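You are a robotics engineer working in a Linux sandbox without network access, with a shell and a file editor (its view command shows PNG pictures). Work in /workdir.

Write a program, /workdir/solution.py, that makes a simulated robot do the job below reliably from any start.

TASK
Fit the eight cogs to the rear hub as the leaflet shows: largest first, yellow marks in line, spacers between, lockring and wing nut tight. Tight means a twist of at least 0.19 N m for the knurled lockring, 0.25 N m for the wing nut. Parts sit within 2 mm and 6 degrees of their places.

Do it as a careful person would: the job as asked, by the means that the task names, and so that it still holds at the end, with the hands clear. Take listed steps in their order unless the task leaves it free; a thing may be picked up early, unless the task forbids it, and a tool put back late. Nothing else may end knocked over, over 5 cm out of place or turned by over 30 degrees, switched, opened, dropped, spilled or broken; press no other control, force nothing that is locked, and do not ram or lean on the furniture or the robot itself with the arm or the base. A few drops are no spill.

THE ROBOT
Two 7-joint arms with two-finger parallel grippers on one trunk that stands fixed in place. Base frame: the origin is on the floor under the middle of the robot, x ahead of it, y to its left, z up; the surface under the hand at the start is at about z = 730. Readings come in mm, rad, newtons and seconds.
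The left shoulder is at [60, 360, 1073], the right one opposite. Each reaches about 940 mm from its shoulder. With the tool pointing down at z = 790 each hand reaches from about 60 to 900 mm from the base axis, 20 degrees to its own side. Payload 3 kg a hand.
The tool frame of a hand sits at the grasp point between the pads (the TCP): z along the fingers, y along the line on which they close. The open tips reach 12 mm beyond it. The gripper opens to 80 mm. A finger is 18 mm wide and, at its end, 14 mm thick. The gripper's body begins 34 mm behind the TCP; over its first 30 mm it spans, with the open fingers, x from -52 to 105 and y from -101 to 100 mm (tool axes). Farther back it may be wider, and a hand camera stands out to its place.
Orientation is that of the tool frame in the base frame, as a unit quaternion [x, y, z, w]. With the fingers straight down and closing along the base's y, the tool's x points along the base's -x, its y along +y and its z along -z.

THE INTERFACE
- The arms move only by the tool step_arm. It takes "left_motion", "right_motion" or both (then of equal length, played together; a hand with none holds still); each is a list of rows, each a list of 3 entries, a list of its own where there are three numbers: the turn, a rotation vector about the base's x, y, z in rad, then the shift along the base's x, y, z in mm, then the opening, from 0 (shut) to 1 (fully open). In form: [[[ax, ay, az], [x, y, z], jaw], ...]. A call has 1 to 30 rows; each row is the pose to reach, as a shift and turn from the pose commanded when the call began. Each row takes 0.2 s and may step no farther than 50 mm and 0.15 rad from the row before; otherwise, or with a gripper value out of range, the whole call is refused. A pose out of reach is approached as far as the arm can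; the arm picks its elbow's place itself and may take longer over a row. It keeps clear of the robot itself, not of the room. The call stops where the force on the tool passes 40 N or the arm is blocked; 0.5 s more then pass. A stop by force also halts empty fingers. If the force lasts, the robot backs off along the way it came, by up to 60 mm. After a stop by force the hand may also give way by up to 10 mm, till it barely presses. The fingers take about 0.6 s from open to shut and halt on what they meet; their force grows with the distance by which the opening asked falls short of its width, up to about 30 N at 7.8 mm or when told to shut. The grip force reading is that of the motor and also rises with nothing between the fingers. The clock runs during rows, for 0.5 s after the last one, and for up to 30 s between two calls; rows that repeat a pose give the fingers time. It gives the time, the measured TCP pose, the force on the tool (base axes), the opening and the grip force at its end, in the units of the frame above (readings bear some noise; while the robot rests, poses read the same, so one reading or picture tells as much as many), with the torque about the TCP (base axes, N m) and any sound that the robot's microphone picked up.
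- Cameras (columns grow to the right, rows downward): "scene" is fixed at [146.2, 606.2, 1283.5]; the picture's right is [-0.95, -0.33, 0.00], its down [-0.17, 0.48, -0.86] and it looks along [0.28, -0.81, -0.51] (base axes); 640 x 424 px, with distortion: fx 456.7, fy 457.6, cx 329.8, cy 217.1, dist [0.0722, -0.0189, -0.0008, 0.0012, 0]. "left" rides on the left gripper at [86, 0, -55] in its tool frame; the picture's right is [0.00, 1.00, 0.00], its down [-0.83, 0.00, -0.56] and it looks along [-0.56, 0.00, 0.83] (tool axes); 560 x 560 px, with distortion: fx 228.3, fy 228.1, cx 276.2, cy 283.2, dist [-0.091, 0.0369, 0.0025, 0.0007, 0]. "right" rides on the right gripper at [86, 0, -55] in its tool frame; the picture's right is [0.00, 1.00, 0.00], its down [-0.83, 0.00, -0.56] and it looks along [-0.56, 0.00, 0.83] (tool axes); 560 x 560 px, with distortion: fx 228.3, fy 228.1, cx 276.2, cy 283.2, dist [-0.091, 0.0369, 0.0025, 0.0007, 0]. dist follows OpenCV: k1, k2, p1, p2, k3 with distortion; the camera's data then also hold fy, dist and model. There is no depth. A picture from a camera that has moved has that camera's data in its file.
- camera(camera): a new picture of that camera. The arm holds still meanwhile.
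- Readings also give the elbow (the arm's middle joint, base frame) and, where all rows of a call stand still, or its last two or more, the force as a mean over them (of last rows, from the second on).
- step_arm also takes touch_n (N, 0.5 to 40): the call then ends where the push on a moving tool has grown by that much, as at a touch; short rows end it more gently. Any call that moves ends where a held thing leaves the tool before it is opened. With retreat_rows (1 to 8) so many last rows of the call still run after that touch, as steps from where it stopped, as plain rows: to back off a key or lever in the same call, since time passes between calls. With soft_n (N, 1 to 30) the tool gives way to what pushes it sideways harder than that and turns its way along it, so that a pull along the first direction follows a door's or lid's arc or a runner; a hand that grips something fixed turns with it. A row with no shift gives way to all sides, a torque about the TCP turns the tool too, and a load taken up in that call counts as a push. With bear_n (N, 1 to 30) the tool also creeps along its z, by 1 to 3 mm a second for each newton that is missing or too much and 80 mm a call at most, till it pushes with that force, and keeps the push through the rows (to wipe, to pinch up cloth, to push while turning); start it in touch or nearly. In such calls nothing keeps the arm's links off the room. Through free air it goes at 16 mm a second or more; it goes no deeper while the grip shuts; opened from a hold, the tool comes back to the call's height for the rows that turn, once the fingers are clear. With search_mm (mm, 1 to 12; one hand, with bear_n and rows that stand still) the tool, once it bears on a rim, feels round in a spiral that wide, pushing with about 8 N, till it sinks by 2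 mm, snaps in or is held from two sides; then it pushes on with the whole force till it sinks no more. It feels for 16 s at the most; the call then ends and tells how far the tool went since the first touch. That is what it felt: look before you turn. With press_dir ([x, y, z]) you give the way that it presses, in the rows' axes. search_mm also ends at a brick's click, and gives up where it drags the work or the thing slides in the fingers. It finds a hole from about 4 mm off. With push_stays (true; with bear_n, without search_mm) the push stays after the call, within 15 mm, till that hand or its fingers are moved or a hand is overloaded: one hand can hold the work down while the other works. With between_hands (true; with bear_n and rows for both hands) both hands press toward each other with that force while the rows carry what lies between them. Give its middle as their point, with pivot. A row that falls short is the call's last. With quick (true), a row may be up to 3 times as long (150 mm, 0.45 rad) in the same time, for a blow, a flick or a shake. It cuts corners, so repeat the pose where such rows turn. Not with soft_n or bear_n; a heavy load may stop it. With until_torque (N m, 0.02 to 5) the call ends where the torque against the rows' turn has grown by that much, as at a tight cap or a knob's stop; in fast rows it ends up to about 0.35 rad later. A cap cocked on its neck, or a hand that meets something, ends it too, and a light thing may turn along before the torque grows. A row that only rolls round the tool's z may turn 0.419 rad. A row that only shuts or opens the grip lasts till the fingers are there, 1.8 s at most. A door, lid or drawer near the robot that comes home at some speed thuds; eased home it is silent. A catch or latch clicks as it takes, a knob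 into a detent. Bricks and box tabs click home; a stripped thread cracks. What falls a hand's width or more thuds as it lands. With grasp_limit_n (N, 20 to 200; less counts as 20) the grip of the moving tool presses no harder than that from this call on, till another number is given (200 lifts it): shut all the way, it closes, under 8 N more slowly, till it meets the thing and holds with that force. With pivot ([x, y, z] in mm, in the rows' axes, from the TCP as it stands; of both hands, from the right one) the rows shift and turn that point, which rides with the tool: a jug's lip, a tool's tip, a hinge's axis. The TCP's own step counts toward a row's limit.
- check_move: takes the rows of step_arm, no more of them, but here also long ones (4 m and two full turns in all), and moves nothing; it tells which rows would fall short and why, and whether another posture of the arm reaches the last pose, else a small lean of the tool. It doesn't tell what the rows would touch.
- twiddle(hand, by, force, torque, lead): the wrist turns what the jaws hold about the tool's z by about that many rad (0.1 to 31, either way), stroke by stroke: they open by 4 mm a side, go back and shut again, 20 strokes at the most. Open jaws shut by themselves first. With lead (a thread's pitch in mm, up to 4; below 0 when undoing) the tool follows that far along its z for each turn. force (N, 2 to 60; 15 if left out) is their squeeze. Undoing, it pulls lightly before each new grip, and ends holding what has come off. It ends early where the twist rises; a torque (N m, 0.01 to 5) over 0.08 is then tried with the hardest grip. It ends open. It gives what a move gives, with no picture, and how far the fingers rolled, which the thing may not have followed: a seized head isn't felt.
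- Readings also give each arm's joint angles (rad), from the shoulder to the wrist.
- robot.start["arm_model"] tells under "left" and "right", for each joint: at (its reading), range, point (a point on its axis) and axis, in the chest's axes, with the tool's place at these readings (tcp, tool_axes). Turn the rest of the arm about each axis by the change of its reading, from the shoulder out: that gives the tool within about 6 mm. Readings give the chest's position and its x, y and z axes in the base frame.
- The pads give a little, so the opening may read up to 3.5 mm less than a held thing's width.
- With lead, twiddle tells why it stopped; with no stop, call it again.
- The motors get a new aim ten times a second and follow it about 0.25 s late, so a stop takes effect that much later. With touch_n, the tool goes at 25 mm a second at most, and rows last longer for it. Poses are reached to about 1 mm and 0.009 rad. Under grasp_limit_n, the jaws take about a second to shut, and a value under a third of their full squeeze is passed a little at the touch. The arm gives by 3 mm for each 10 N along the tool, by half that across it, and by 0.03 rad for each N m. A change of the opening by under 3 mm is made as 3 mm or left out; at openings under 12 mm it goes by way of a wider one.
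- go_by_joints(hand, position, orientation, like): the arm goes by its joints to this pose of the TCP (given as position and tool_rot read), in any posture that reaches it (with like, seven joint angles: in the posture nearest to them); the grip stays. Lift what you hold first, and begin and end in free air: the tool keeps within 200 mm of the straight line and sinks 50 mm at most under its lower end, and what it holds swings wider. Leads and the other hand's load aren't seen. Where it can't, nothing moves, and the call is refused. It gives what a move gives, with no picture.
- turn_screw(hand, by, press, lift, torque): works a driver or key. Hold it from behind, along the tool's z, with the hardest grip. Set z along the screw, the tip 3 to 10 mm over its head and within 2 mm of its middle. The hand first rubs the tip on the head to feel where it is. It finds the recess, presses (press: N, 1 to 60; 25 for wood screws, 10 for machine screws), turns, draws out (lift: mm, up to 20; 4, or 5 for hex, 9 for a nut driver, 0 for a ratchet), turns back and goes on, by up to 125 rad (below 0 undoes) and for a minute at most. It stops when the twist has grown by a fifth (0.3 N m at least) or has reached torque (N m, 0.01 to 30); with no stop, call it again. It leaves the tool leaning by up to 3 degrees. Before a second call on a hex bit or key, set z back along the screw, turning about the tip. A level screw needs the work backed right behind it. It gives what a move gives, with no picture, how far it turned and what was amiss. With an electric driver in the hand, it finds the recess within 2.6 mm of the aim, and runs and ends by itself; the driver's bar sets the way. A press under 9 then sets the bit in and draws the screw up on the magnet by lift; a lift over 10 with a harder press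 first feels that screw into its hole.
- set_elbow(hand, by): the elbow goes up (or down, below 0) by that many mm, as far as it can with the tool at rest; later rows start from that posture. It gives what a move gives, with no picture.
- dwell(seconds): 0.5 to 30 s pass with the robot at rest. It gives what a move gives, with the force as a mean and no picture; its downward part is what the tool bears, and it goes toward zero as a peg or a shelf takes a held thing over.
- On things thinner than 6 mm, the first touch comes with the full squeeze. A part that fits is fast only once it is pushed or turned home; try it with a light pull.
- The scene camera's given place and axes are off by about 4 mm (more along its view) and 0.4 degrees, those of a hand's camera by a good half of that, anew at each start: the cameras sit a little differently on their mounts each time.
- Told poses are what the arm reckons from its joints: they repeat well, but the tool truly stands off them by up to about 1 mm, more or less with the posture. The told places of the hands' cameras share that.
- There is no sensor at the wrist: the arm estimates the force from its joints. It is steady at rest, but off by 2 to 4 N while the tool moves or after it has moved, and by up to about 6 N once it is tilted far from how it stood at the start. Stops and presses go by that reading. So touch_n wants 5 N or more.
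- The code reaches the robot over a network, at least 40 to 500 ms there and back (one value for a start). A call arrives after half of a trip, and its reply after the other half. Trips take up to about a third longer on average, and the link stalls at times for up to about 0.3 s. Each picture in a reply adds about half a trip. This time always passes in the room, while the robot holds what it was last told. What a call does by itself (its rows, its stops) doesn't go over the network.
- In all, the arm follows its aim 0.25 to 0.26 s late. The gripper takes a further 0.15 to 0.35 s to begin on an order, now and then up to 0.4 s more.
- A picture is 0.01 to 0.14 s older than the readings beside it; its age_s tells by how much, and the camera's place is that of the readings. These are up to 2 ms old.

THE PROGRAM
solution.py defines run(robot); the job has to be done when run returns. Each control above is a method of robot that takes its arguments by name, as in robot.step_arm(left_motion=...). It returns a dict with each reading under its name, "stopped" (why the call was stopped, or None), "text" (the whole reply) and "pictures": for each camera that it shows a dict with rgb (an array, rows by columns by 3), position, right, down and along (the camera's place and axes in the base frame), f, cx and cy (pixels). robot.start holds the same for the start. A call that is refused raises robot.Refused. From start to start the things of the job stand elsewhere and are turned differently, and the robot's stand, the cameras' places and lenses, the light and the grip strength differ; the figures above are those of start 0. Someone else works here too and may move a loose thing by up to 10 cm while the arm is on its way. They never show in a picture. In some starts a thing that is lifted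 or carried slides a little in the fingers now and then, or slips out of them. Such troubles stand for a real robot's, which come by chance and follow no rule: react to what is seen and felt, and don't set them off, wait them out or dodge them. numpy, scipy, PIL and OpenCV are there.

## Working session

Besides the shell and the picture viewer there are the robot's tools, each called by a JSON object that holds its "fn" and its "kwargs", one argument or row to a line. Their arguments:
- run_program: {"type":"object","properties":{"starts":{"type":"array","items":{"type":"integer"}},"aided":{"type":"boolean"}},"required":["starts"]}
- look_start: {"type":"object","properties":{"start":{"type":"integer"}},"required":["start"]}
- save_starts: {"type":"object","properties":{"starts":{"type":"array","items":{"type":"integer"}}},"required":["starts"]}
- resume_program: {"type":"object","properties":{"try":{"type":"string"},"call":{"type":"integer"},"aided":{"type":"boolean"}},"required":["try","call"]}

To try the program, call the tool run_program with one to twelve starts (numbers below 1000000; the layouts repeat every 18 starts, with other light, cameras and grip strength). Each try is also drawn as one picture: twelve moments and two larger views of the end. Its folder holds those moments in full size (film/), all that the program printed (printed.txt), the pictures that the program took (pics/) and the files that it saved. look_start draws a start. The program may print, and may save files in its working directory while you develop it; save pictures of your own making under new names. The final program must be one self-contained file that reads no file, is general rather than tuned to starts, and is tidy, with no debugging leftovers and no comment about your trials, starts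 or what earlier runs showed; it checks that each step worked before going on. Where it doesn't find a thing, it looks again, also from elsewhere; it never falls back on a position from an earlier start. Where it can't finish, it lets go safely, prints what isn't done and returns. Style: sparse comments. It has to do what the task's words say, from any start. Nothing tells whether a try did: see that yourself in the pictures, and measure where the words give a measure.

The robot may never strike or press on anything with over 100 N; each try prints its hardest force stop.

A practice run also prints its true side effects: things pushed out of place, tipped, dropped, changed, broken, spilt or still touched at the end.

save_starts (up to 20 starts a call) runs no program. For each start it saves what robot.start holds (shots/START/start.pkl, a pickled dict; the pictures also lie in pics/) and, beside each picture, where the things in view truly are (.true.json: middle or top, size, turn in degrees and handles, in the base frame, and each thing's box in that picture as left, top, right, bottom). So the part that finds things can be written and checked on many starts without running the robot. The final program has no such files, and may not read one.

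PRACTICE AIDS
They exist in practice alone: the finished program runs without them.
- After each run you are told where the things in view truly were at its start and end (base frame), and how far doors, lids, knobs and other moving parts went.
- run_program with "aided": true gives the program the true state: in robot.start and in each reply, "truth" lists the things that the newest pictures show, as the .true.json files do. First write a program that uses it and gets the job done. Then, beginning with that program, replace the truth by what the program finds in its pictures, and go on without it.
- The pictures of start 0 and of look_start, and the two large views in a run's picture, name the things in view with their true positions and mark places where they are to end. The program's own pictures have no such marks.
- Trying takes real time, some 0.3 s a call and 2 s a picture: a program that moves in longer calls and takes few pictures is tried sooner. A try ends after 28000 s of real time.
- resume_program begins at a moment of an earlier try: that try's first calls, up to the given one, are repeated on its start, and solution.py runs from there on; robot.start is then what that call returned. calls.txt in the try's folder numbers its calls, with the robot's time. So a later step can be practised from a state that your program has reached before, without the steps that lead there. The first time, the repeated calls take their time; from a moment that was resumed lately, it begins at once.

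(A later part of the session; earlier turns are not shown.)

{"fn": "run_program", "kwargs": {
  "starts": [0,4,7,9,10,2],
  "aided": true
}}

```text
start 0: the program ran to its end; ended at 353 s after 198 calls; force stops 0; side effects: none; picture: runs/023_start0/film.png
truly, at the start (base frame, mm): twenty-one tooth cog middle [445.0, 50.0, 762.0], turned -80.0 degrees; cog spacer middle [550.0, -290.0, 756.0], turned -90.0 degrees; nineteen tooth cog middle [340.0, 145.0, 762.0], turned -115.0 degrees; cog spacer middle [550.0, -370.0, 756.0], turned -90.0 degrees; seventeen tooth cog middle [560.0, 50.0, 762.0], turned -60.0 degrees; cog spacer middle [550.0, -450.0, 756.0], turned -90.0 degrees; sixteen tooth cog middle [560.0, 155.0, 762.0], turned -105.0 degrees; cog spacer middle [475.0, -330.0, 756.0], turned -90.0 degrees; fifteen tooth cog middle [332.0, 35.0, 762.0], turned -90.0 degrees; cog spacer middle [475.0, -410.0, 756.0], turned -90.0 degrees; fourteen tooth cog middle [445.0, 160.0, 762.0], turned -70.0 degrees; cog spacer middle [475.0, -490.0, 756.0], turned -90.0 degrees; thirteen tooth cog middle [560.0, -45.0, 762.0], turned -125.0 degrees; cog spacer middle [400.0, -290.0, 756.0], turned -90.0 degrees; twelve tooth cog middle [445.0, -53.0, 762.0], turned -75.0 degrees; axle sleeve middle [309.0, -126.0, 748.0], turned 16.0 degrees
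truly, at the end (base frame, mm): twenty-one tooth cog middle [445.0, 50.0, 762.0], turned -80.0 degrees; cog spacer middle [550.0, -290.0, 756.0], turned -90.0 degrees; nineteen tooth cog middle [340.0, 145.0, 762.0], turned -115.0 degrees; cog spacer middle [550.0, -370.0, 756.0], turned -90.0 degrees; seventeen tooth cog middle [560.0, 50.0, 762.0], turned -60.0 degrees; cog spacer middle [550.0, -450.0, 756.0], turned -90.0 degrees; sixteen tooth cog middle [560.0, 155.0, 762.0], turned -105.0 degrees; cog spacer middle [475.0, -330.0, 756.0], turned -90.0 degrees; fifteen tooth cog middle [332.0, 35.0, 762.0], turned -90.0 degrees; cog spacer middle [475.0, -410.0, 756.0], turned -90.0 degrees; fourteen tooth cog middle [445.0, 160.0, 762.0], turned -70.0 degrees; cog spacer middle [475.0, -490.0, 756.0], turned -90.0 degrees; thirteen tooth cog middle [560.0, -45.0, 762.0], turned -125.0 degrees; cog spacer middle [400.0, -290.0, 756.0], turned -90.0 degrees; twelve tooth cog middle [445.0, -53.0, 762.0], turned -75.0 degrees; axle sleeve middle [476.0, -159.0, 881.0], turned 151.0 degrees

start 4: the program ran to its end; ended at 481 s after 243 calls; force stops 0; side effects: none; picture: runs/023_start4/film.png
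truly, at the start (base frame, mm): twenty-one tooth cog middle [445.0, 150.0, 762.0], turned -80.0 degrees; cog spacer middle [550.0, -190.0, 756.0], turned -90.0 degrees; nineteen tooth cog middle [340.0, 245.0, 762.0], turned -115.0 degrees; cog spacer middle [550.0, -270.0, 756.0], turned -90.0 degrees; seventeen tooth cog middle [560.0, 150.0, 762.0], turned -60.0 degrees; cog spacer middle [550.0, -350.0, 756.0], turned -90.0 degrees; sixteen tooth cog middle [560.0, 255.0, 762.0], turned -105.0 degrees; cog spacer middle [475.0, -230.0, 756.0], turned -90.0 degrees; fifteen tooth cog middle [332.0, 135.0, 762.0], turned -90.0 degrees; cog spacer middle [475.0, -310.0, 756.0], turned -90.0 degrees; fourteen tooth cog middle [445.0, 260.0, 762.0], turned -70.0 degrees; cog spacer middle [475.0, -390.0, 756.0], turned -90.0 degrees; thirteen tooth cog middle [560.0, 55.0, 762.0], turned -125.0 degrees; cog spacer middle [400.0, -190.0, 756.0], turned -90.0 degrees; twelve tooth cog middle [445.0, 47.0, 762.0], turned -75.0 degrees; axle sleeve middle [265.0, -247.0, 739.0], turned 88.0 degrees
truly, at the end (base frame, mm): twenty-one tooth cog middle [445.0, 150.0, 762.0], turned -80.0 degrees; cog spacer middle [550.0, -190.0, 756.0], turned -90.0 degrees; nineteen tooth cog middle [340.0, 245.0, 762.0], turned -115.0 degrees; cog spacer middle [550.0, -270.0, 756.0], turned -90.0 degrees; seventeen tooth cog middle [560.0, 150.0, 762.0], turned -60.0 degrees; cog spacer middle [550.0, -350.0, 756.0], turned -90.0 degrees; sixteen tooth cog middle [560.0, 255.0, 762.0], turned -105.0 degrees; cog spacer middle [475.0, -230.0, 756.0], turned -90.0 degrees; fifteen tooth cog middle [332.0, 135.0, 762.0], turned -90.0 degrees; cog spacer middle [475.0, -310.0,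 756.0], turned -90.0 degrees; fourteen tooth cog middle [445.0, 260.0, 762.0], turned -70.0 degrees; cog spacer middle [475.0, -390.0, 756.0], turned -90.0 degrees; thirteen tooth cog middle [560.0, 55.0, 762.0], turned -125.0 degrees; cog spacer middle [400.0, -190.0, 756.0], turned -90.0 degrees; twelve tooth cog middle [445.0, 47.0, 762.0], turned -75.0 degrees; axle sleeve middle [477.0, -63.0, 881.0], turned -165.0 degrees

start 7: the program ran to its end; ended at 389 s after 222 calls; force stops 0; side effects: none; picture: runs/023_start7/film.png
truly, at the start (base frame, mm): twenty-one tooth cog middle [545.0, 200.0, 762.0], turned -80.0 degrees; cog spacer middle [650.0, -140.0, 756.0], turned -90.0 degrees; nineteen tooth cog middle [440.0, 295.0, 762.0], turned -115.0 degrees; cog spacer middle [650.0, -220.0, 756.0], turned -90.0 degrees; seventeen tooth cog middle [660.0, 200.0, 762.0], turned -60.0 degrees; cog spacer middle [650.0, -300.0, 756.0], turned -90.0 degrees; sixteen tooth cog middle [660.0, 305.0, 762.0], turned -105.0 degrees; cog spacer middle [575.0, -180.0, 756.0], turned -90.0 degrees; fifteen tooth cog middle [432.0, 185.0, 762.0], turned -90.0 degrees; cog spacer middle [575.0, -260.0, 756.0], turned -90.0 degrees; fourteen tooth cog middle [545.0, 310.0, 762.0], turned -70.0 degrees; cog spacer middle [575.0, -340.0, 756.0], turned -90.0 degrees; thirteen tooth cog middle [660.0, 105.0, 762.0], turned -125.0 degrees; cog spacer middle [500.0, -140.0, 756.0], turned -90.0 degrees; twelve tooth cog middle [545.0, 97.0, 762.0], turned -75.0 degrees; axle sleeve middle [658.0, -40.0, 748.0], turned -79.0 degrees
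truly, at the end (base frame, mm): twenty-one tooth cog middle [545.0, 200.0, 762.0], turned -80.0 degrees; cog spacer middle [650.0, -140.0, 756.0], turned -90.0 degrees; nineteen tooth cog middle [440.0, 295.0, 762.0], turned -115.0 degrees; cog spacer middle [650.0, -220.0, 756.0], turned -90.0 degrees; seventeen tooth cog middle [660.0, 200.0, 762.0], turned -60.0 degrees; cog spacer middle [650.0, -300.0, 756.0], turned -90.0 degrees; sixteen tooth cog middle [660.0, 305.0, 762.0], turned -105.0 degrees; cog spacer middle [575.0, -180.0, 756.0], turned -90.0 degrees; fifteen tooth cog middle [432.0, 185.0, 762.0], turned -90.0 degrees; cog spacer middle [575.0, -260.0, 756.0], turned -90.0 degrees; fourteen tooth cog middle [545.0, 310.0, 762.0], turned -70.0 degrees; cog spacer middle [575.0, -340.0, 756.0], turned -90.0 degrees; thirteen tooth cog middle [660.0, 105.0, 762.0], turned -125.0 degrees; cog spacer middle [500.0, -140.0, 756.0], turned -90.0 degrees; twelve tooth cog middle [545.0, 97.0, 762.0], turned -75.0 degrees; axle sleeve middle [579.0, -18.0, 881.0], turned -79.0 degrees

start 9: the program ran to its end; ended at 319 s after 161 calls; force stops 0; side effects: none; picture: runs/023_start9/film.png
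truly, at the start (base frame, mm): twenty-one tooth cog middle [445.0, 150.0, 762.0], turned -80.0 degrees; cog spacer middle [550.0, -190.0, 756.0], turned -90.0 degrees; nineteen tooth cog middle [340.0, 245.0, 762.0], turned -115.0 degrees; cog spacer middle [550.0, -270.0, 756.0], turned -90.0 degrees; seventeen tooth cog middle [560.0, 150.0, 762.0], turned -60.0 degrees; cog spacer middle [550.0, -350.0, 756.0], turned -90.0 degrees; sixteen tooth cog middle [560.0, 255.0, 762.0], turned -105.0 degrees; cog spacer middle [475.0, -230.0, 756.0], turned -90.0 degrees; fifteen tooth cog middle [332.0, 135.0, 762.0], turned -90.0 degrees; cog spacer middle [475.0, -310.0, 756.0], turned -90.0 degrees; fourteen tooth cog middle [445.0, 260.0, 762.0], turned -70.0 degrees; cog spacer middle [475.0, -390.0, 756.0], turned -90.0 degrees; thirteen tooth cog middle [560.0, 55.0, 762.0], turned -125.0 degrees; cog spacer middle [400.0, -190.0, 756.0], turned -90.0 degrees; twelve tooth cog middle [445.0, 47.0, 762.0], turned -75.0 degrees; axle sleeve middle [318.0, -201.0, 748.0], turned 1.0 degrees
truly, at the end (base frame, mm): twenty-one tooth cog middle [445.0, 150.0, 762.0], turned -80.0 degrees; cog spacer middle [550.0, -190.0, 756.0], turned -90.0 degrees; nineteen tooth cog middle [340.0, 245.0, 762.0], turned -115.0 degrees; cog spacer middle [550.0, -270.0, 756.0], turned -90.0 degrees; seventeen tooth cog middle [560.0, 150.0, 762.0], turned -60.0 degrees; cog spacer middle [550.0, -350.0, 756.0], turned -90.0 degrees; sixteen tooth cog middle [560.0, 255.0, 762.0], turned -105.0 degrees; cog spacer middle [475.0, -230.0, 756.0], turned -90.0 degrees; fifteen tooth cog middle [332.0, 135.0, 762.0], turned -90.0 degrees; cog spacer middle [475.0, -310.0, 756.0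], turned -90.0 degrees; fourteen tooth cog middle [445.0, 260.0, 762.0], turned -70.0 degrees; cog spacer middle [475.0, -390.0, 756.0], turned -90.0 degrees; thirteen tooth cog middle [560.0, 55.0, 762.0], turned -125.0 degrees; cog spacer middle [400.0, -190.0, 756.0], turned -90.0 degrees; twelve tooth cog middle [445.0, 47.0, 762.0], turned -75.0 degrees; axle sleeve middle [318.0, -201.0, 748.0], turned 1.0 degrees

start 10: the program ran to its end; ended at 324 s after 157 calls; force stops 0; side effects: none; picture: runs/023_start10/film.png
truly, at the start (base frame, mm): twenty-one tooth cog middle [445.0, 150.0, 762.0], turned -80.0 degrees; cog spacer middle [550.0, -190.0, 756.0], turned -90.0 degrees; nineteen tooth cog middle [340.0, 245.0, 762.0], turned -115.0 degrees; cog spacer middle [550.0, -270.0, 756.0], turned -90.0 degrees; seventeen tooth cog middle [560.0, 150.0, 762.0], turned -60.0 degrees; cog spacer middle [550.0, -350.0, 756.0], turned -90.0 degrees; sixteen tooth cog middle [560.0, 255.0, 762.0], turned -105.0 degrees; cog spacer middle [475.0, -230.0, 756.0], turned -90.0 degrees; fifteen tooth cog middle [332.0, 135.0, 762.0], turned -90.0 degrees; cog spacer middle [475.0, -310.0, 756.0], turned -90.0 degrees; fourteen tooth cog middle [445.0, 260.0, 762.0], turned -70.0 degrees; cog spacer middle [475.0, -390.0, 756.0], turned -90.0 degrees; thirteen tooth cog middle [560.0, 55.0, 762.0], turned -125.0 degrees; cog spacer middle [400.0, -190.0, 756.0], turned -90.0 degrees; twelve tooth cog middle [445.0, 47.0, 762.0], turned -75.0 degrees; axle sleeve middle [559.0, -31.0, 748.0], turned 22.0 degrees
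truly, at the end (base frame, mm): twenty-one tooth cog middle [445.0, 150.0, 762.0], turned -80.0 degrees; cog spacer middle [550.0, -190.0, 756.0], turned -90.0 degrees; nineteen tooth cog middle [340.0, 245.0, 762.0], turned -115.0 degrees; cog spacer middle [550.0, -270.0, 756.0], turned -90.0 degrees; seventeen tooth cog middle [560.0, 150.0, 762.0], turned -60.0 degrees; cog spacer middle [550.0, -350.0, 756.0], turned -90.0 degrees; sixteen tooth cog middle [560.0, 255.0, 762.0], turned -105.0 degrees; cog spacer middle [475.0, -230.0, 756.0], turned -90.0 degrees; fifteen tooth cog middle [332.0, 135.0, 762.0], turned -90.0 degrees; cog spacer middle [475.0, -310.0, 756.0], turned -90.0 degrees; fourteen tooth cog middle [445.0, 260.0, 762.0], turned -70.0 degrees; cog spacer middle [475.0, -390.0, 756.0], turned -90.0 degrees; thirteen tooth cog middle [560.0, 55.0, 762.0], turned -125.0 degrees; cog spacer middle [400.0, -190.0, 756.0], turned -90.0 degrees; twelve tooth cog middle [445.0, 47.0, 762.0], turned -75.0 degrees; axle sleeve middle [559.0, -31.0, 748.0], turned 22.0 degrees

start 2: the program ran to its end; ended at 330 s after 157 calls; force stops 0; side effects: none; picture: runs/023_start2/film.png
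truly, at the start (base frame, mm): twenty-one tooth cog middle [445.0, 150.0, 762.0], turned -80.0 degrees; cog spacer middle [550.0, -190.0, 756.0], turned -90.0 degrees; nineteen tooth cog middle [340.0, 245.0, 762.0], turned -115.0 degrees; cog spacer middle [550.0, -270.0, 756.0], turned -90.0 degrees; seventeen tooth cog middle [560.0, 150.0, 762.0], turned -60.0 degrees; cog spacer middle [550.0, -350.0, 756.0], turned -90.0 degrees; sixteen tooth cog middle [560.0, 255.0, 762.0], turned -105.0 degrees; cog spacer middle [475.0, -230.0, 756.0], turned -90.0 degrees; fifteen tooth cog middle [332.0, 135.0, 762.0], turned -90.0 degrees; cog spacer middle [475.0, -310.0, 756.0], turned -90.0 degrees; fourteen tooth cog middle [445.0, 260.0, 762.0], turned -70.0 degrees; cog spacer middle [475.0, -390.0, 756.0], turned -90.0 degrees; thirteen tooth cog middle [560.0, 55.0, 762.0], turned -125.0 degrees; cog spacer middle [400.0, -190.0, 756.0], turned -90.0 degrees; twelve tooth cog middle [445.0, 47.0, 762.0], turned -75.0 degrees; axle sleeve middle [420.0, 200.0, 748.0], turned -85.0 degrees
truly, at the end (base frame, mm): twenty-one tooth cog middle [445.0, 150.0, 762.0], turned -80.0 degrees; cog spacer middle [550.0, -190.0, 756.0], turned -90.0 degrees; nineteen tooth cog middle [340.0, 245.0, 762.0], turned -115.0 degrees; cog spacer middle [550.0, -270.0, 756.0], turned -90.0 degrees; seventeen tooth cog middle [560.0, 150.0, 762.0], turned -60.0 degrees; cog spacer middle [550.0, -350.0, 756.0], turned -90.0 degrees; sixteen tooth cog middle [560.0, 255.0, 762.0], turned -105.0 degrees; cog spacer middle [475.0, -230.0, 756.0], turned -90.0 degrees; fifteen tooth cog middle [332.0, 135.0, 762.0], turned -90.0 degrees; cog spacer middle [475.0, -310.0,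 756.0], turned -90.0 degrees; fourteen tooth cog middle [445.0, 260.0, 762.0], turned -70.0 degrees; cog spacer middle [475.0, -390.0, 756.0], turned -90.0 degrees; thirteen tooth cog middle [560.0, 55.0, 762.0], turned -125.0 degrees; cog spacer middle [400.0, -190.0, 756.0], turned -90.0 degrees; twelve tooth cog middle [445.0, 47.0, 762.0], turned -75.0 degrees; axle sleeve middle [420.0, 200.0, 748.0], turned -85.0 degrees
```

```bash
cd /workdir; for s in 9 10 2; do echo "== $s"; cat runs/023_start$s/printed.txt | tail -3; grep -nE '=====|!|let_go|check|Not fit' runs/023_start$s/log.txt | grep -v '> ' | sed -E 's/ cpu.*//; s/ +/ /g' | awk '{ if ($0 ~ /let_go/) printf "%s ", $NF; else print "\n" $0 }' | cut -c1-250 | grep -v '^$'; done
```

```text
== 9
29: 22.5 #15 ========= lockring
0.05 0.00 0.00 -0.01 0.02 0.09 -0.07 -0.02 -0.05 0.20 0.16 -0.32 -0.15 -0.10 
140: 185.0 #73 ! screw_down it does not get tight
141: 185.0 #73 ! mount it does not get tight
192: 227.9 #102 ! approach it was not found
193: 227.9 #102 ! mount it was not found
243: 272.2 #130 ! approach it was not found
244: 272.2 #130 ! mount it was not found
294: 312.4 #158 ! approach it was not found
295: 312.4 #158 ! mount it was not found
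297: 312.4 #158 Not fitted (it was not found): 21-tooth cog, spacer 1, 19-tooth cog, spacer 2, 17-tooth cog, spacer 3, 16-tooth cog, spacer 4, 15-tooth cog, spacer 5, 14-tooth cog, spacer 6, 13-tooth cog, spacer 7, 12-tooth cog, lockring, sleeve, was
== 10
29: 24.2 #15 ========= lockring
0.06 0.12 0.01 0.01 0.01 -0.03 0.08 -0.17 -0.13 -0.14 -0.10 -0.17 -0.16 -0.01 
133: 180.9 #69 ! screw_down it does not get tight
134: 180.9 #69 ! mount it does not get tight
185: 228.0 #98 ! approach it was not found
186: 228.0 #98 ! mount it was not found
236: 271.9 #126 ! approach it was not found
237: 271.9 #126 ! mount it was not found
287: 317.6 #154 ! approach it was not found
288: 317.6 #154 ! mount it was not found
290: 317.6 #154 Not fitted (it was not found): 21-tooth cog, spacer 1, 19-tooth cog, spacer 2, 17-tooth cog, spacer 3, 16-tooth cog, spacer 4, 15-tooth cog, spacer 5, 14-tooth cog, spacer 6, 13-tooth cog, spacer 7, 12-tooth cog, lockring, sleeve, was
== 2
29: 21.3 #15 ========= lockring
0.04 -0.04 0.09 -0.01 0.09 0.04 0.01 -0.16 -0.20 -0.25 -0.20 -0.18 -0.17 -0.15 
132: 200.5 #68 ! screw_down it does not get tight
133: 200.5 #68 ! mount it does not get tight
185: 247.6 #98 ! approach it was not found
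186: 247.6 #98 ! mount it was not found
236: 285.3 #126 ! approach it was not found
237: 285.3 #126 ! mount it was not found
287: 323.9 #154 ! approach it was not found
288: 323.9 #154 ! mount it was not found
290: 323.9 #154 Not fitted (it was not found): 21-tooth cog, spacer 1, 19-tooth cog, spacer 2, 17-tooth cog, spacer 3, 16-tooth cog, spacer 4, 15-tooth cog, spacer 5, 14-tooth cog, spacer 6, 13-tooth cog, spacer 7, 12-tooth cog, lockring, sleeve, was
```

```bash
cd /workdir; for s in 0 4 7; do echo "== $s"; cat runs/023_start$s/printed.txt | tail -3; grep -nE '=====|!|let_go|check|Not fit' runs/023_start$s/log.txt | grep -v '> ' | sed -E 's/ cpu.*//; s/ +/ /g' | awk '{ if ($0 ~ /let_go/) printf "%s ", $NF; else print "\n" $0 }' | cut -c1-250 | grep -v '^$'; done
```

```text
== 0
28: 19.5 #14 ========= sleeve
73: 62.0 #35 < check [0.61,P(480.5 -164.9 881.2 y-179.8 l0.0)]
75: 62.0 #35 ========= washer
122: 98.8 #58 < check [0.51,P(480.5 -165.2 892.2 y-180.0 l0.0)]
124: 98.8 #58 ========= wing nut
0.12 -0.04 0.03 -0.10 0.10 -0.01 0.02 -0.16 0.02 0.18 -0.01 
221: 231.9 #111 ! screw_down it slipped out of the fingers
222: 231.9 #111 ! mount it slipped out of the fingers
272: 270.2 #139 ! approach it was not found
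273: 270.2 #139 ! mount it was not found
323: 307.3 #167 ! approach it was not found
324: 307.3 #167 ! mount it was not found
374: 347.4 #195 ! approach it was not found
375: 347.4 #195 ! mount it was not found
377: 347.4 #195 Not fitted (it was not found): 21-tooth cog, spacer 1, 19-tooth cog, spacer 2, 17-tooth cog, spacer 3, 16-tooth cog, spacer 4, 15-tooth cog, spacer 5, 14-tooth cog, spacer 6, 13-tooth cog, spacer 7, 12-tooth cog, lockring, wing nut
== 4
34: 28.3 #18 ========= sleeve
81: 70.3 #41 < check [0.60,P(480.3 -65.3 882.4 y-179.7 l0.0)]
83: 70.3 #41 ========= washer
119: 93.0 #56 ! line_up the hub was not seen
120: 93.0 #56 ! thread_on the hub was not seen
128: 104.1 #61 ! mount the hub was not seen
179: 143.9 #85 < check [0.54,P(479.7 -65.5 892.4 y179.9 l0.0)]
181: 143.9 #85 ========= wing nut
-0.01 0.11 0.07 0.02 -0.11 0.08 0.08 -0.07 0.14 0.04 0.07 -0.01 0.13 0.14 0.12 0.13 0.08 0.15 0.13 0.09 0.06 0.05 
323: 377.2 #161 ! screw_down it does not get tight
324: 377.2 #161 ! mount it does not get tight
374: 414.2 #189 ! approach it was not found
375: 414.2 #189 ! mount it was not found
425: 448.2 #217 ! approach it was not found
426: 448.2 #217 ! mount it was not found
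== 7
29: 18.8 #15 ========= sleeve
74: 59.8 #36 < check [0.55,P(580.3 -15.0 882.3 y179.8 l0.0)]
76: 59.8 #36 ========= washer
122: 95.6 #58 < check [0.45,P(580.4 -14.6 890.7 y179.8 l0.0)]
124: 95.6 #58 ========= wing nut
0.00 0.01 0.15 0.10 0.02 0.02 0.14 0.04 0.07 0.11 -0.05 0.01 -0.13 0.11 0.16 0.07 0.12 0.03 0.12 -0.01 0.09 0.03 
266: 283.1 #134 ! screw_down it does not get tight
267: 283.1 #134 ! mount it does not get tight
318: 318.6 #163 ! approach it was not found
319: 318.6 #163 ! mount it was not found
369: 351.2 #191 ! approach it was not found
370: 351.2 #191 ! mount it was not found
420: 383.5 #219 ! approach it was not found
421: 383.5 #219 ! mount it was not found
423: 383.5 #219 Not fitted (it was not found): 21-tooth cog, spacer 1, 19-tooth cog, spacer 2, 17-tooth cog, spacer 3, 16-tooth cog, spacer 4, 15-tooth cog, spacer 5, 14-tooth cog, spacer 6, 13-tooth cog, spacer 7, 12-tooth cog, lockring, wing nut
```

```bash
cd /workdir; dev/lg 023_start10 28 70 170 | grep -v let_go | cut -c1-170; echo; dev/lg 023_start0 72 111 170 | grep -v let_go
```

```text
 54.7 #28 . l 7 481.4 -65.8 941.4 y0.5 t0.1 w 39.9 g 35.2 F [1.6, 0.0, 0.6] Tz 0.12 q7 0.9 
 54.7 #29 < in_hand P(480.8 -65.5 931.9 y0.5 l0.1) q 0.71 true []
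 54.7 #29 < spot_hub True P(480.0 -65.6 870.4 y180.0 l0.0) agree 0.47
 59.1 #30 . l 11 480.4 -65.6 888.4 y-0.1 t0.1 w 39.9 g 35.3 F [0.9, 0.1, 0.4] Tz 0.27 q7 0.9 {touch_n: 8} ["STOP 11 (left hand): the force on the tool changed by as much 
 60.5 #31 . l 2 480.4 -65.7 888.4 y-0.1 t0.1 w 39.9 g 35.1 F [0.1, 2.4, -1.1] Tz 0.27 q7 1.0 
 75.4 #32 . l 3 480.1 -65.7 888.3 y0.2 t0.3 w 39.9 g 35.8 F [0.2, 0.3, 0.9] Tz 0.1 q7 1.0 FEEL [-0.3, 0.0, -0.1], STOP 3 (left hand): it sank and bears again, or is held 
 75.4 #32 < deep_enough True P(479.5 -65.5 878.8 y0.2 l0.3)
 75.4 #32 > screw_down left lockring P(0.6 0.3 9.5 y180.0 l180.0)
 77.2 #33 . l 4 479.7 -65.5 887.8 y48.9 t0.1 w 39.8 g 35.0 F [-2.3, 1.5, 0.7] Tz 0.0 q7 1.7 
 80.9 #34 . l 14 479.7 -65.3 887.3 y109.0 t0.2 w 39.6 g 34.8 F [-3.7, 2.3, -4.8] Tz 0.07 q7 -3.0 {until_torque: 0.33999999999999997} 
 83.5 #35 . l 3 479.7 -65.3 887.3 y109.1 t0.3 w 51.7 g 0.0 F [-0.3, -0.1, 0.0] Tz 0.01 q7 -3.0 
 87.2 #36 . l 14 480.0 -66.0 888.0 y26.3 t0.4 w 51.7 g 0.0 F [1.8, -0.4, -0.2] Tz 0.12 q7 1.4 
 91.6 #37 . l 13 479.7 -65.2 887.4 y107.2 t0.1 w 39.6 g 35.6 F [-1.6, 1.7, 0.3] Tz 0.15 q7 -3.1 {until_torque: 0.33999999999999997} 
 93.6 #38 . l 3 479.9 -66.2 888.4 y107.5 t0.2 w 51.7 g 0.1 F [0.4, -1.1, 0.0] Tz 0.03 q7 -3.1 
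 97.5 #39 . l 14 479.7 -65.2 886.6 y26.7 t0.4 w 51.7 g 0.1 F [0.3, -0.6, 0.3] Tz 0.12 q7 1.4 
 102.5 #40 . l 13 479.8 -65.6 886.1 y108.0 t0.4 w 39.8 g 36.3 F [1.1, -0.4, 0.3] Tz 0.14 q7 -3.1 {until_torque: 0.33999999999999997} 
 104.4 #41 . l 3 479.9 -65.5 887.2 y108.0 t0.4 w 51.7 g 0.0 F [0.2, 0.0, 0.7] Tz 0.13 q7 -3.1 
 108.2 #42 . l 14 479.6 -65.3 885.5 y27.1 t0.3 w 51.7 g 0.1 F [0.7, -0.3, -0.9] Tz 0.11 q7 1.4 
 113.3 #43 . l 13 479.6 -65.3 884.9 y107.2 t0.3 w 39.8 g 36.0 F [0.2, -1.3, 0.3] Tz 0.14 q7 -3.1 {until_torque: 0.33999999999999997} 
 115.8 #44 . l 3 479.8 -65.5 885.8 y107.2 t0.3 w 51.7 g 0.1 F [0.9, -1.0, -0.5] Tz 0.13 q7 -3.1 
 119.7 #45 . l 14 479.3 -65.6 885.7 y26.5 t0.6 w 51.7 g 0.0 F [1.4, 0.4, 0.0] Tz 0.21 q7 1.4 
 123.5 #46 . l 13 479.7 -65.7 885.3 y107.2 t0.4 w 39.9 g 35.6 F [3.7, 0.0, -0.6] Tz 0.06 q7 -3.1 {until_torque: 0.33999999999999997} 
 125.3 #47 . l 3 479.2 -65.7 885.4 y107.2 t0.4 w 51.9 g 0.0 F [0.9, -0.3, 0.1] Tz 0.05 q7 -3.1 
 129.0 #48 . l 14 479.4 -65.0 884.8 y26.7 t0.2 w 51.9 g 0.1 F [0.8, -0.2, -1.0] Tz 0.11 q7 1.4 
 133.3 #49 . l 13 479.8 -65.4 884.0 y107.2 t0.3 w 39.9 g 36.4 F [0.3, -1.4, -0.3] Tz 0.06 q7 -3.1 {until_torque: 0.33999999999999997} 
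 135.3 #50 . l 3 479.6 -64.7 884.4 y107.4 t0.3 w 51.9 g 0.0 F [0.4, -0.2, -0.3] Tz 0.09 q7 -3.1 
 139.0 #51 . l 14 479.2 -65.9 884.6 y26.6 t0.3 w 51.9 g 0.1 F [0.9, -0.3, -0.1] Tz 0.11 q7 1.4 
 143.0 #52 . l 13 479.8 -65.8 883.9 y107.8 t0.3 w 39.9 g 35.9 F [3.8, 1.6, -0.4] Tz 0.1 q7 -3.1 {until_torque: 0.33999999999999997} 
 144.9 #53 . l 3 478.9 -66.0 884.0 y107.8 t0.3 w 51.9 g 0.0 F [1.2, 0.4, -0.3] Tz 0.02 q7 -3.1 
 148.8 #54 . l 14 480.2 -65.1 883.6 y26.3 t0.1 w 51.9 g 0.0 F [0.7, 0.0, 0.4] Tz 0.13 q7 1.4 
 152.4 #55 . l 13 479.8 -65.6 883.9 y-175.4 t0.2 w 39.6 g 35.2 F [0.3, 1.1, 0.7] Tz -0.05 q7 -1.8 {until_torque: 0.33999999999999997} [STOP 11 (left hand): the torque gre
 154.4 #56 . l 3 479.8 -65.6 883.9 y-175.0 t0.2 w 51.7 g 0.0 F [0.1, -0.4, 0.9] Tz 0.12 q7 -1.8 
 156.4 #57 . l 6 479.7 -65.6 884.1 y167.1 t0.4 w 39.8 g 36.1 F [1.4, 0.8, -0.3] Tz -0.12 q7 -2.1 {until_torque: 0.33999999999999997} [STOP 4 (left hand): the torque grew 
 158.3 #58 . l 3 479.7 -65.5 884.1 y167.6 t0.4 w 51.7 g 0.0 F [0.9, -0.3, 0.2] Tz 0.01 q7 -2.1 
 160.3 #59 . l 5 479.1 -65.4 884.0 y156.1 t0.4 w 39.6 g 36.0 F [0.9, 0.1, -1.0] Tz -0.09 q7 -2.3 {until_torque: 0.33999999999999997} [STOP 3 (left hand): the torque grew 
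 162.2 #60 . l 3 479.1 -65.3 884.0 y156.1 t0.3 w 51.6 g 0.0 F [1.4, -0.7, -1.0] Tz 0.05 q7 -2.3 
 164.1 #61 . l 4 479.0 -65.4 884.1 y151.0 t0.2 w 39.8 g 36.4 F [2.7, 0.0, 0.2] Tz -0.03 q7 -2.4 {until_torque: 0.33999999999999997} [STOP 3 (left hand): the torque grew b
 165.8 #62 . l 3 479.0 -65.3 884.2 y151.2 t0.2 w 51.7 g 0.1 F [1.7, -1.2, 0.4] Tz 0.07 q7 -2.4 
 168.3 #63 . l 4 479.3 -65.3 884.3 y135.8 t0.4 w 39.6 g 36.0 F [1.8, 1.5, 0.0] Tz 0.0 q7 -2.6 {until_torque: 0.33999999999999997} [STOP 3 (left hand): the torque grew by 
 170.2 #64 . l 3 479.3 -65.3 884.3 y136.3 t0.4 w 51.6 g 0.1 F [1.5, -0.5, 0.2] Tz 0.17 q7 -2.6 
 173.8 #65 . l 13 479.4 -65.5 882.5 y29.8 t0.5 w 51.6 g 0.1 F [1.1, -0.6, -1.3] Tz 0.1 q7 1.4 
 175.6 #66 . l 13 479.3 -65.5 882.5 y18.1 t0.5 w 39.6 g 34.7 F [2.6, 0.3, -0.4] Tz -0.08 q7 1.2 {until_torque: 0.33999999999999997} [STOP 3 (left hand): the torque grew b
 177.3 #67 . l 3 479.3 -65.6 882.5 y18.6 t0.3 w 51.6 g 0.1 F [0.6, -0.5, -0.3] Tz 0.08 q7 1.2 
 179.2 #68 . l 13 479.5 -65.6 882.6 y11.7 t0.2 w 39.9 g 35.7 F [-0.7, 0.9, -0.8] Tz 0.01 q7 1.1 {until_torque: 0.33999999999999997} [STOP 3 (left hand): the torque grew b
 180.9 #69 . l 3 479.5 -65.5 882.6 y11.7 t0.2 w 51.9 g 0.1 F [-0.9, 0.2, -0.9] Tz 0.02 q7 1.1 
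 180.9 #69 ! screw_down it does not get tight
 180.9 #69 ! mount it does not get tight
 180.9 #69 lockring: it does not get tight
 182.8 #70 . l 3 479.5 -65.5 882.6 y11.7 t0.2 w 64.0 g 0.0 F [-0.9, 0.1, -0.9] Tz 0.02 q7 1.1 

 120.8 #72 . r 4 479.1 -166.6 925.8 y-90.4 t19.8 w 19.2 g 30.1 F [1.0, 1.1, 1.7] Tz 0.17 q7 1.4 {touch_n: 8} 
 121.9 #73 . r 2 478.5 -165.6 925.5 y-90.0 t20.3 w 19.2 g 30.0 F [1.9, 1.2, 1.4] Tz -0.03 q7 1.4 
 125.1 #74 . r 3 480.1 -166.0 915.5 y-90.0 t20.3 w 19.2 g 30.2 F [0.5, 0.9, 2.2] Tz 0.0 q7 1.4 FEEL [0.8, 0.0, -5.9], STOP 3 (right hand): it sank and bears again, or is 
 125.1 #74 < deep_enough True P(480.0 -165.0 904.5 y-90.0 l0.4)
 125.1 #74 > screw_down right wing nut P(-2.9 -0.0 10.6 y180.0 l160.0)
 127.2 #75 . r 3 480.1 -166.0 915.5 y-90.0 t20.3 w 68.3 g 0.1 F [0.0, 0.7, 1.4] Tz 0.01 q7 1.4 
 128.7 #76 . r 4 480.2 -164.9 913.2 y-90.2 t0.1 w 68.3 g 0.0 F [2.2, 2.5, 0.6] Tz -0.09 q7 2.0 
 132.0 #77 . r 9 480.0 -165.0 914.5 y94.2 t0.2 w 20.0 g 30.2 F [-1.3, 0.9, 4.6] Tz -0.89 q7 -1.2 
 135.3 #78 . r 9 480.3 -164.6 914.0 y-84.0 t0.2 w 19.2 g 29.9 F [0.8, -1.2, 5.5] Tz 0.04 q7 1.9 {until_torque: 0.4} 
 137.2 #79 . r 3 480.1 -164.7 913.1 y-84.0 t0.0 w 68.3 g 0.1 F [0.1, 2.3, 1.6] Tz -0.08 q7 1.9 
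 139.9 #80 . r 10 480.4 -164.8 912.9 y96.2 t0.2 w 68.3 g 0.0 F [0.4, 2.2, 1.0] Tz 0.1 q7 -1.2 
 143.2 #81 . r 9 480.2 -164.8 912.2 y-84.1 t0.2 w 19.2 g 30.1 F [0.5, 2.2, 1.3] Tz 0.0 q7 1.9 {until_torque: 0.4} 
 145.3 #82 . r 3 480.2 -164.8 912.2 y-84.2 t0.2 w 67.8 g 0.0 F [0.4, 2.8, 1.2] Tz 0.04 q7 1.9 
 148.0 #83 . r 10 480.2 -165.0 911.9 y96.3 t0.4 w 67.8 g 0.1 F [0.3, 1.2, -0.5] Tz -0.11 q7 -1.2 
 151.3 #84 . r 9 480.2 -164.3 911.5 y-84.0 t0.2 w 19.2 g 30.2 F [3.2, 4.3, 1.4] Tz -0.06 q7 1.9 {until_torque: 0.4} 
 153.9 #85 . r 3 480.2 -164.3 911.5 y-84.1 t0.2 w 67.5 g 0.0 F [-0.3, -0.5, 0.9] Tz -0.09 q7 1.9 
 156.6 #86 . r 10 480.3 -166.0 912.0 y96.0 t0.4 w 67.5 g 0.1 F [-0.5, -0.1, 0.9] Tz -0.09 q7 -1.2 
 160.1 #87 . r 9 479.7 -164.3 911.7 y-83.8 t0.3 w 18.9 g 30.1 F [2.5, 8.6, 1.0] Tz -0.25 q7 1.9 {until_torque: 0.4} 
 163.0 #88 . r 3 480.2 -163.8 911.5 y-84.4 t0.3 w 67.5 g 0.1 F [1.0, 1.8, 2.1] Tz -0.15 q7 1.9 
 165.7 #89 . r 10 479.4 -167.7 911.9 y96.2 t0.3 w 67.5 g 0.0 F [2.0, 1.9, 1.3] Tz -0.15 q7 -1.2 
 170.2 #90 . r 9 480.2 -164.8 912.5 y-83.8 t0.6 w 18.9 g 30.0 F [1.9, 12.8, 2.7] Tz -0.11 q7 1.9 {until_torque: 0.4} 
 173.2 #91 . r 3 480.7 -163.5 911.5 y-83.8 t0.5 w 67.8 g 0.0 F [-0.2, 1.8, 0.9] Tz -0.21 q7 1.9 
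 175.9 #92 . r 10 479.0 -168.5 910.6 y96.2 t0.2 w 67.8 g 0.1 F [-0.2, 1.3, 0.3] Tz -0.07 q7 -1.2 
 179.3 #93 . r 9 479.9 -165.8 911.9 y-83.7 t0.5 w 18.9 g 30.1 F [3.9, 8.4, 1.1] Tz -0.11 q7 1.9 {until_torque: 0.4} 
 181.6 #94 . r 3 479.8 -165.8 912.0 y-83.7 t0.4 w 68.3 g 0.0 F [1.1, 0.8, 0.1] Tz -0.1 q7 1.9 
 184.3 #95 . r 10 478.9 -168.0 909.4 y96.2 t0.4 w 68.3 g 0.1 F [1.4, 1.9, 1.6] Tz -0.04 q7 -1.2 
 187.8 #96 . r 9 481.5 -168.0 909.1 y-84.0 t0.4 w 18.9 g 29.6 F [7.7, 2.7, 1.5] Tz -0.03 q7 1.9 {until_torque: 0.4} 
 190.4 #97 . r 3 481.0 -168.0 909.6 y-84.1 t0.3 w 67.5 g 0.0 F [-0.9, 1.3, 0.4] Tz -0.05 q7 1.9 
 193.1 #98 . r 10 478.2 -165.1 908.3 y96.2 t0.3 w 67.5 g 0.0 F [-0.2, 1.4, 1.0] Tz -0.12 q7 -1.2 
 196.4 #99 . r 9 476.9 -168.1 909.6 y-84.0 t0.3 w 18.6 g 30.4 F [-1.9, -8.7, 5.4] Tz -0.15 q7 1.9 {until_torque: 0.4} 
 199.7 #100 . r 3 476.5 -171.6 908.0 y-84.0 t0.2 w 68.3 g 0.1 F [0.0, 2.9, 0.0] Tz 0.01 q7 1.9 
 202.5 #101 . r 10 481.0 -158.7 909.3 y96.2 t0.2 w 68.3 g 0.1 F [1.8, 2.4, 0.2] Tz -0.11 q7 -1.2 
 205.8 #102 . r 9 480.9 -161.5 911.9 y-83.8 t0.3 w 18.9 g 29.9 F [-3.8, -9.2, 8.5] Tz -0.16 q7 1.9 {until_torque: 0.4} 
 208.6 #103 . r 3 480.2 -163.6 910.2 y-83.5 t0.4 w 67.8 g 0.1 F [-0.1, 1.4, 2.4] Tz -0.18 q7 1.9 
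 211.3 #104 . r 10 481.2 -159.8 908.4 y96.0 t0.2 w 67.8 g 0.1 F [-0.1, 3.1, 1.1] Tz 0.06 q7 -1.2 
 214.7 #105 . r 9 479.5 -161.9 906.7 y-83.7 t0.4 w 19.2 g 29.4 F [-5.5, -6.6, 1.3] Tz 0.0 q7 1.9 {until_torque: 0.4} 
 217.2 #106 . r 3 479.4 -161.8 906.9 y-83.7 t0.4 w 67.5 g 0.0 F [-0.1, 1.0, 1.7] Tz -0.18 q7 1.9 
 219.9 #107 . r 10 481.5 -163.3 909.1 y96.2 t0.1 w 67.5 g 0.0 F [0.3, 3.4, 1.3] Tz -0.22 q7 -1.2 
 223.9 #108 . r 9 480.1 -161.3 908.3 y-83.5 t0.2 w 18.9 g 29.8 F [-1.7, 5.9, 0.5] Tz -0.01 q7 1.9 {until_torque: 0.4} 
 226.7 #109 . r 3 480.3 -161.7 908.0 y-83.4 t0.1 w 67.5 g 0.1 F [1.4, 3.1, 2.0] Tz 0.0 q7 1.9 
 229.4 #110 . r 10 482.0 -166.4 908.8 y96.2 t0.3 w 67.5 g 0.2 F [1.9, 2.9, 3.0] Tz 0.08 q7 -1.2 
 231.9 #111 . r 9 479.1 -164.2 908.3 y34.7 t0.3 w 19.2 g 29.7 F [-2.0, 5.4, 0.2] Tz -0.09 q7 -0.2 {until_torque: 0.4} [STOP 4 (right hand): the held thing left the tool]
 231.9 #111 ! screw_down it slipped out of the fingers
 231.9 #111 ! mount it slipped out of the fingers
 231.9 #111 wing nut: it slipped out of the fingers
```

View /workdir/runs/023_start0/film.png

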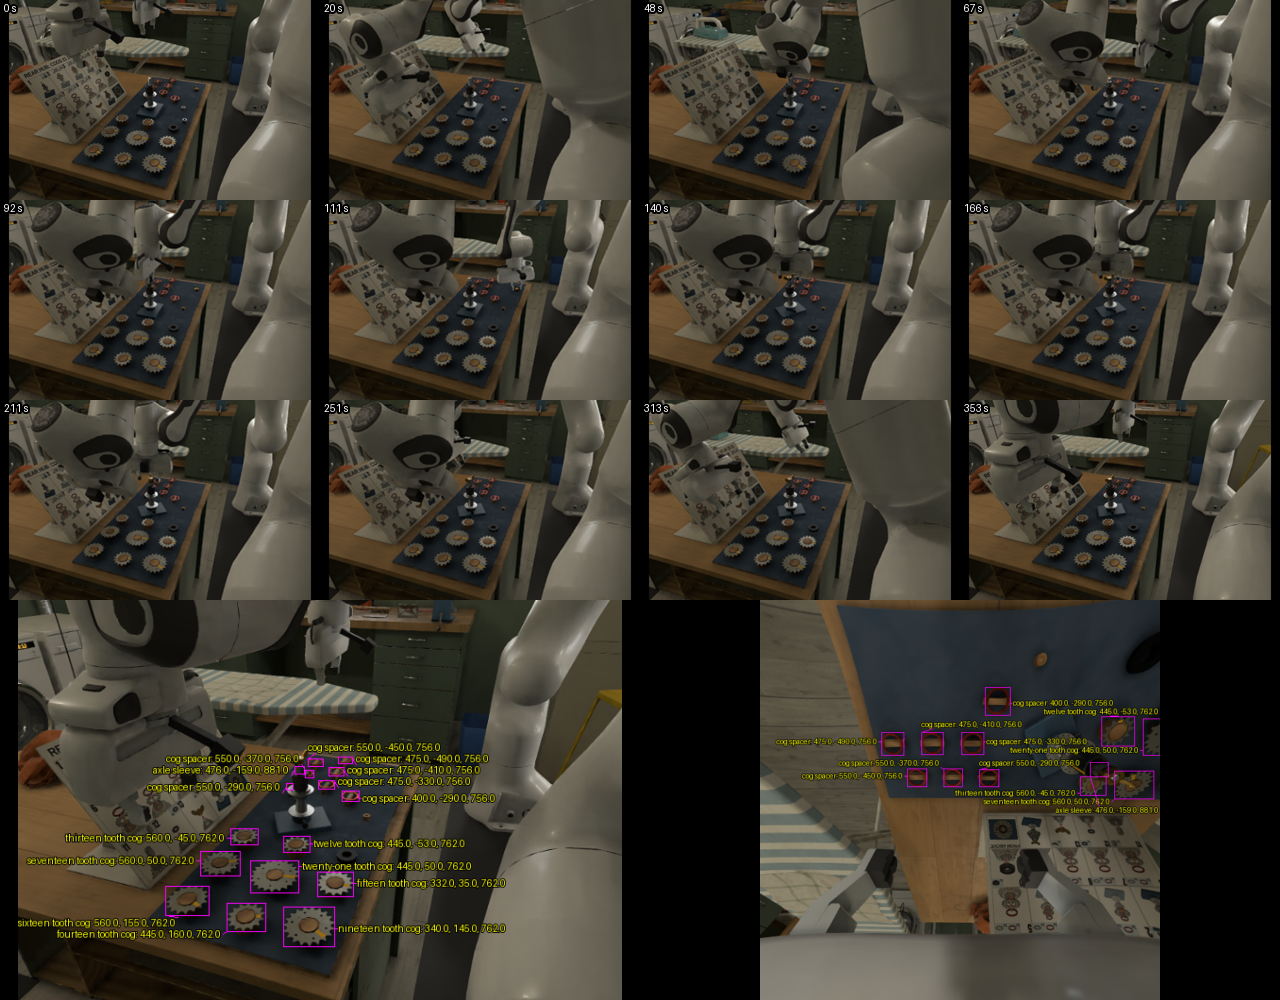

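```bash
cd /workdir; grep -l twiddle runs/*/calls.txt; for s in 4 7; do echo == $s; dev/lg 023_start$s 60 161 170 | grep -v let_go | grep -A70 '> screw_down' | grep until_torque | sed -E 's/ \{until.*\}//' | cut -c1-120 | head -22; done; ls runs/023_start0 runs/023_start0/film
```

```text
runs/012_start6/calls.txt
runs/015_start9/calls.txt
== 4
 186.0 #105 . r 22 479.9 -63.8 913.4 y-77.0 t0.2 w 18.9 g 29.1 F [5.5, 2.2, -1.1] Tz 0.04 q7 1.8 
 200.1 #108 . r 22 479.1 -64.6 912.6 y-76.8 t0.6 w 18.9 g 29.2 F [3.6, 7.3, 0.2] Tz 0.16 q7 1.8 
 210.8 #111 . r 22 480.0 -65.5 911.8 y-76.8 t0.3 w 18.9 g 29.1 F [4.5, 6.0, -0.7] Tz 0.09 q7 1.9 
 224.6 #114 . r 22 480.8 -67.2 910.1 y-77.1 t0.4 w 18.9 g 29.3 F [7.8, -2.6, 0.0] Tz 0.22 q7 1.9 
 238.5 #117 . r 22 478.5 -67.7 912.2 y-76.7 t0.3 w 18.9 g 29.3 F [2.0, -8.8, 3.7] Tz 0.04 q7 1.9 
 250.3 #120 . r 22 477.0 -64.7 912.3 y-76.8 t0.2 w 18.6 g 29.0 F [0.1, -10.7, 8.9] Tz 0.19 q7 1.9 
 262.8 #123 . r 22 479.4 -61.9 910.1 y-76.7 t0.2 w 18.9 g 29.3 F [-0.3, -8.2, 0.0] Tz 0.07 q7 1.9 
 275.9 #126 . r 22 476.0 -61.2 907.1 y-76.4 t0.3 w 18.9 g 28.5 F [-4.1, -0.6, -1.0] Tz -0.05 q7 1.9 
 286.9 #129 . r 22 482.9 -62.7 911.0 y-76.4 t0.5 w 18.9 g 28.6 F [4.2, 7.0, -2.2] Tz 0.17 q7 1.9 
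 297.9 #132 . r 22 482.0 -69.5 908.5 y-76.5 t0.5 w 18.9 g 29.2 F [11.2, -0.3, 0.1] Tz 0.16 q7 1.9 
 309.3 #135 . r 22 475.7 -65.1 910.8 y-75.2 t0.6 w 4.0 g 28.9 F [-1.2, -10.3, 7.5] Tz 0.12 q7 1.9 
 321.8 #138 . r 22 478.2 -56.9 907.1 y-74.2 t0.2 w 18.9 g 29.1 F [-1.3, 6.2, 1.0] Tz 0.19 q7 1.9 
 333.8 #141 . r 22 473.5 -65.2 911.4 y-3.6 t0.8 w 4.0 g 29.2 F [-5.0, -1.1, 0.6] Tz 0.14 q7 0.6 [STOP 15 (right hand): t
 339.8 #143 . r 10 476.9 -64.1 912.1 y-41.9 t1.3 w 18.9 g 29.3 F [-0.1, -1.2, -0.6] Tz 0.16 q7 1.3 [STOP 8 (right hand):
 346.8 #146 . r 22 478.0 -64.6 906.1 y135.4 t1.4 w 19.2 g 29.2 F [0.7, 1.4, -1.0] Tz 0.15 q7 -1.7 [STOP 2 (right hand): 
 350.9 #148 . r 22 478.0 -64.7 906.3 y135.2 t1.1 w 19.2 g 28.8 F [0.2, 1.5, 0.0] Tz 0.2 q7 -1.7 [STOP 2 (right hand): th
 354.9 #150 . r 22 478.2 -64.9 906.3 y133.8 t0.8 w 19.2 g 29.1 F [2.9, -0.7, -0.3] Tz 0.11 q7 -1.7 [STOP 3 (right hand):
 359.1 #152 . r 22 478.2 -65.0 906.3 y130.2 t0.7 w 19.2 g 28.9 F [3.0, -0.9, 0.0] Tz 0.15 q7 -1.6 [STOP 3 (right hand): 
 363.2 #154 . r 22 478.1 -64.7 906.0 y124.6 t0.5 w 19.2 g 29.6 F [4.1, 1.9, -0.3] Tz 0.25 q7 -1.5 [STOP 4 (right hand): 
 367.1 #156 . r 22 477.9 -64.4 905.9 y119.3 t0.4 w 19.2 g 28.3 F [2.7, -0.6, -1.0] Tz 0.12 q7 -1.4 [STOP 4 (right hand):
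 371.0 #158 . r 22 477.7 -64.4 905.9 y113.3 t0.4 w 19.2 g 28.8 F [1.0, -0.2, 0.2] Tz 0.2 q7 -1.3 [STOP 4 (right hand): t
 374.9 #160 . r 22 477.4 -64.1 905.8 y106.8 t0.4 w 19.2 g 29.3 F [3.0, 0.8, -1.1] Tz 0.2 q7 -1.2 [STOP 4 (right hand): t
== 7
 131.5 #78 . r 13 580.9 -13.8 913.2 y-68.7 t0.4 w 19.0 g 27.9 F [7.2, 2.7, 0.3] Tz 0.03 q7 1.7 
 140.2 #81 . r 14 578.9 -13.7 911.3 y-68.9 t0.4 w 19.0 g 28.3 F [4.5, 5.5, -0.1] Tz -0.07 q7 1.7 
 149.6 #84 . r 14 579.3 -14.6 912.1 y-68.8 t0.9 w 19.0 g 28.2 F [2.5, 7.0, -0.8] Tz -0.03 q7 1.7 
 159.5 #87 . r 14 579.1 -16.0 911.8 y-68.0 t0.9 w 19.0 g 28.1 F [2.3, 8.5, -0.4] Tz -0.05 q7 1.7 
 168.8 #90 . r 14 579.5 -17.8 910.5 y-67.6 t0.8 w 19.0 g 28.0 F [4.1, 6.7, -1.2] Tz -0.11 q7 1.7 
 178.2 #93 . r 14 582.4 -19.3 908.5 y-68.0 t0.3 w 19.0 g 28.5 F [4.3, -2.9, -1.8] Tz -0.06 q7 1.7 
 186.9 #96 . r 14 576.9 -18.2 911.7 y-67.0 t0.3 w 19.0 g 28.0 F [-1.0, -11.9, 6.5] Tz 0.11 q7 1.7 
 196.3 #99 . r 14 579.9 -12.4 911.5 y-66.3 t0.6 w 18.5 g 27.8 F [-2.5, -12.9, 5.1] Tz 0.06 q7 1.7 
 206.1 #102 . r 14 578.7 -11.6 908.5 y-66.3 t0.7 w 19.0 g 27.8 F [-2.5, -12.7, 5.3] Tz 0.01 q7 1.7 
 215.6 #105 . r 14 576.9 -10.7 906.5 y-65.7 t0.3 w 19.0 g 28.4 F [-6.0, -3.8, 1.8] Tz -0.05 q7 1.7 
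 224.6 #108 . r 14 579.6 -12.0 908.1 y-65.8 t0.4 w 19.0 g 27.8 F [-4.1, 1.7, -0.1] Tz -0.1 q7 1.7 
 233.7 #111 . r 14 582.5 -13.5 909.3 y-65.8 t0.6 w 18.8 g 27.4 F [3.4, 6.9, 0.4] Tz -0.14 q7 1.7 
 242.4 #114 . r 14 580.9 -20.7 904.7 y-17.0 t0.2 w 19.0 g 27.6 F [-3.2, -5.9, 0.5] Tz -0.24 q7 0.9 [STOP 11 (right hand)
 247.0 #116 . r 6 582.4 -21.0 904.7 y-21.1 t0.1 w 19.0 g 27.7 F [4.1, -0.9, -1.4] Tz 0.08 q7 1.0 [STOP 3 (right hand): t
 253.4 #119 . r 14 579.3 -16.2 905.8 y143.6 t0.4 w 19.0 g 27.8 F [2.0, -2.3, -0.3] Tz 0.14 q7 -1.7 [STOP 4 (right hand):
 257.3 #121 . r 14 579.7 -17.9 906.2 y138.1 t0.4 w 19.0 g 27.9 F [0.8, -5.8, 0.2] Tz 0.08 q7 -1.6 [STOP 3 (right hand): 
 262.1 #123 . r 14 579.8 -18.4 905.9 y128.4 t0.1 w 18.8 g 28.0 F [-2.3, -3.2, -2.2] Tz 0.08 q7 -1.5 [STOP 4 (right hand)
 266.0 #125 . r 14 579.8 -18.5 905.9 y113.4 t0.2 w 19.0 g 27.4 F [-0.4, -1.9, 0.8] Tz -0.04 q7 -1.2 [STOP 4 (right hand)
 270.1 #127 . r 14 579.7 -18.5 905.9 y103.4 t0.2 w 19.0 g 28.1 F [-0.2, 0.1, 0.7] Tz -0.05 q7 -1.1 [STOP 4 (right hand):
 273.9 #129 . r 13 579.6 -18.5 905.9 y92.4 t0.3 w 18.8 g 27.9 F [-1.4, -1.1, 0.8] Tz -0.04 q7 -0.9 [STOP 4 (right hand):
 277.5 #131 . r 13 579.1 -18.3 905.5 y79.4 t0.3 w 19.0 g 27.3 F [-2.7, -1.0, -1.3] Tz 0.02 q7 -0.7 [STOP 4 (right hand):
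 281.3 #133 . r 12 579.4 -18.6 905.5 y68.7 t0.3 w 19.0 g 27.7 F [0.6, -2.3, -0.2] Tz -0.03 q7 -0.5 [STOP 4 (right hand):
runs/023_start0:
calls.txt
film
film.png
log.txt
looks.pkl
pics
printed.txt
solution.py

runs/023_start0/film:
00_0s.png
01_20s.png
02_48s.png
03_67s.png
04_92s.png
05_111s.png
06_140s.png
07_166s.png
08_211s.png
09_251s.png
10_313s.png
11_353s.png
```

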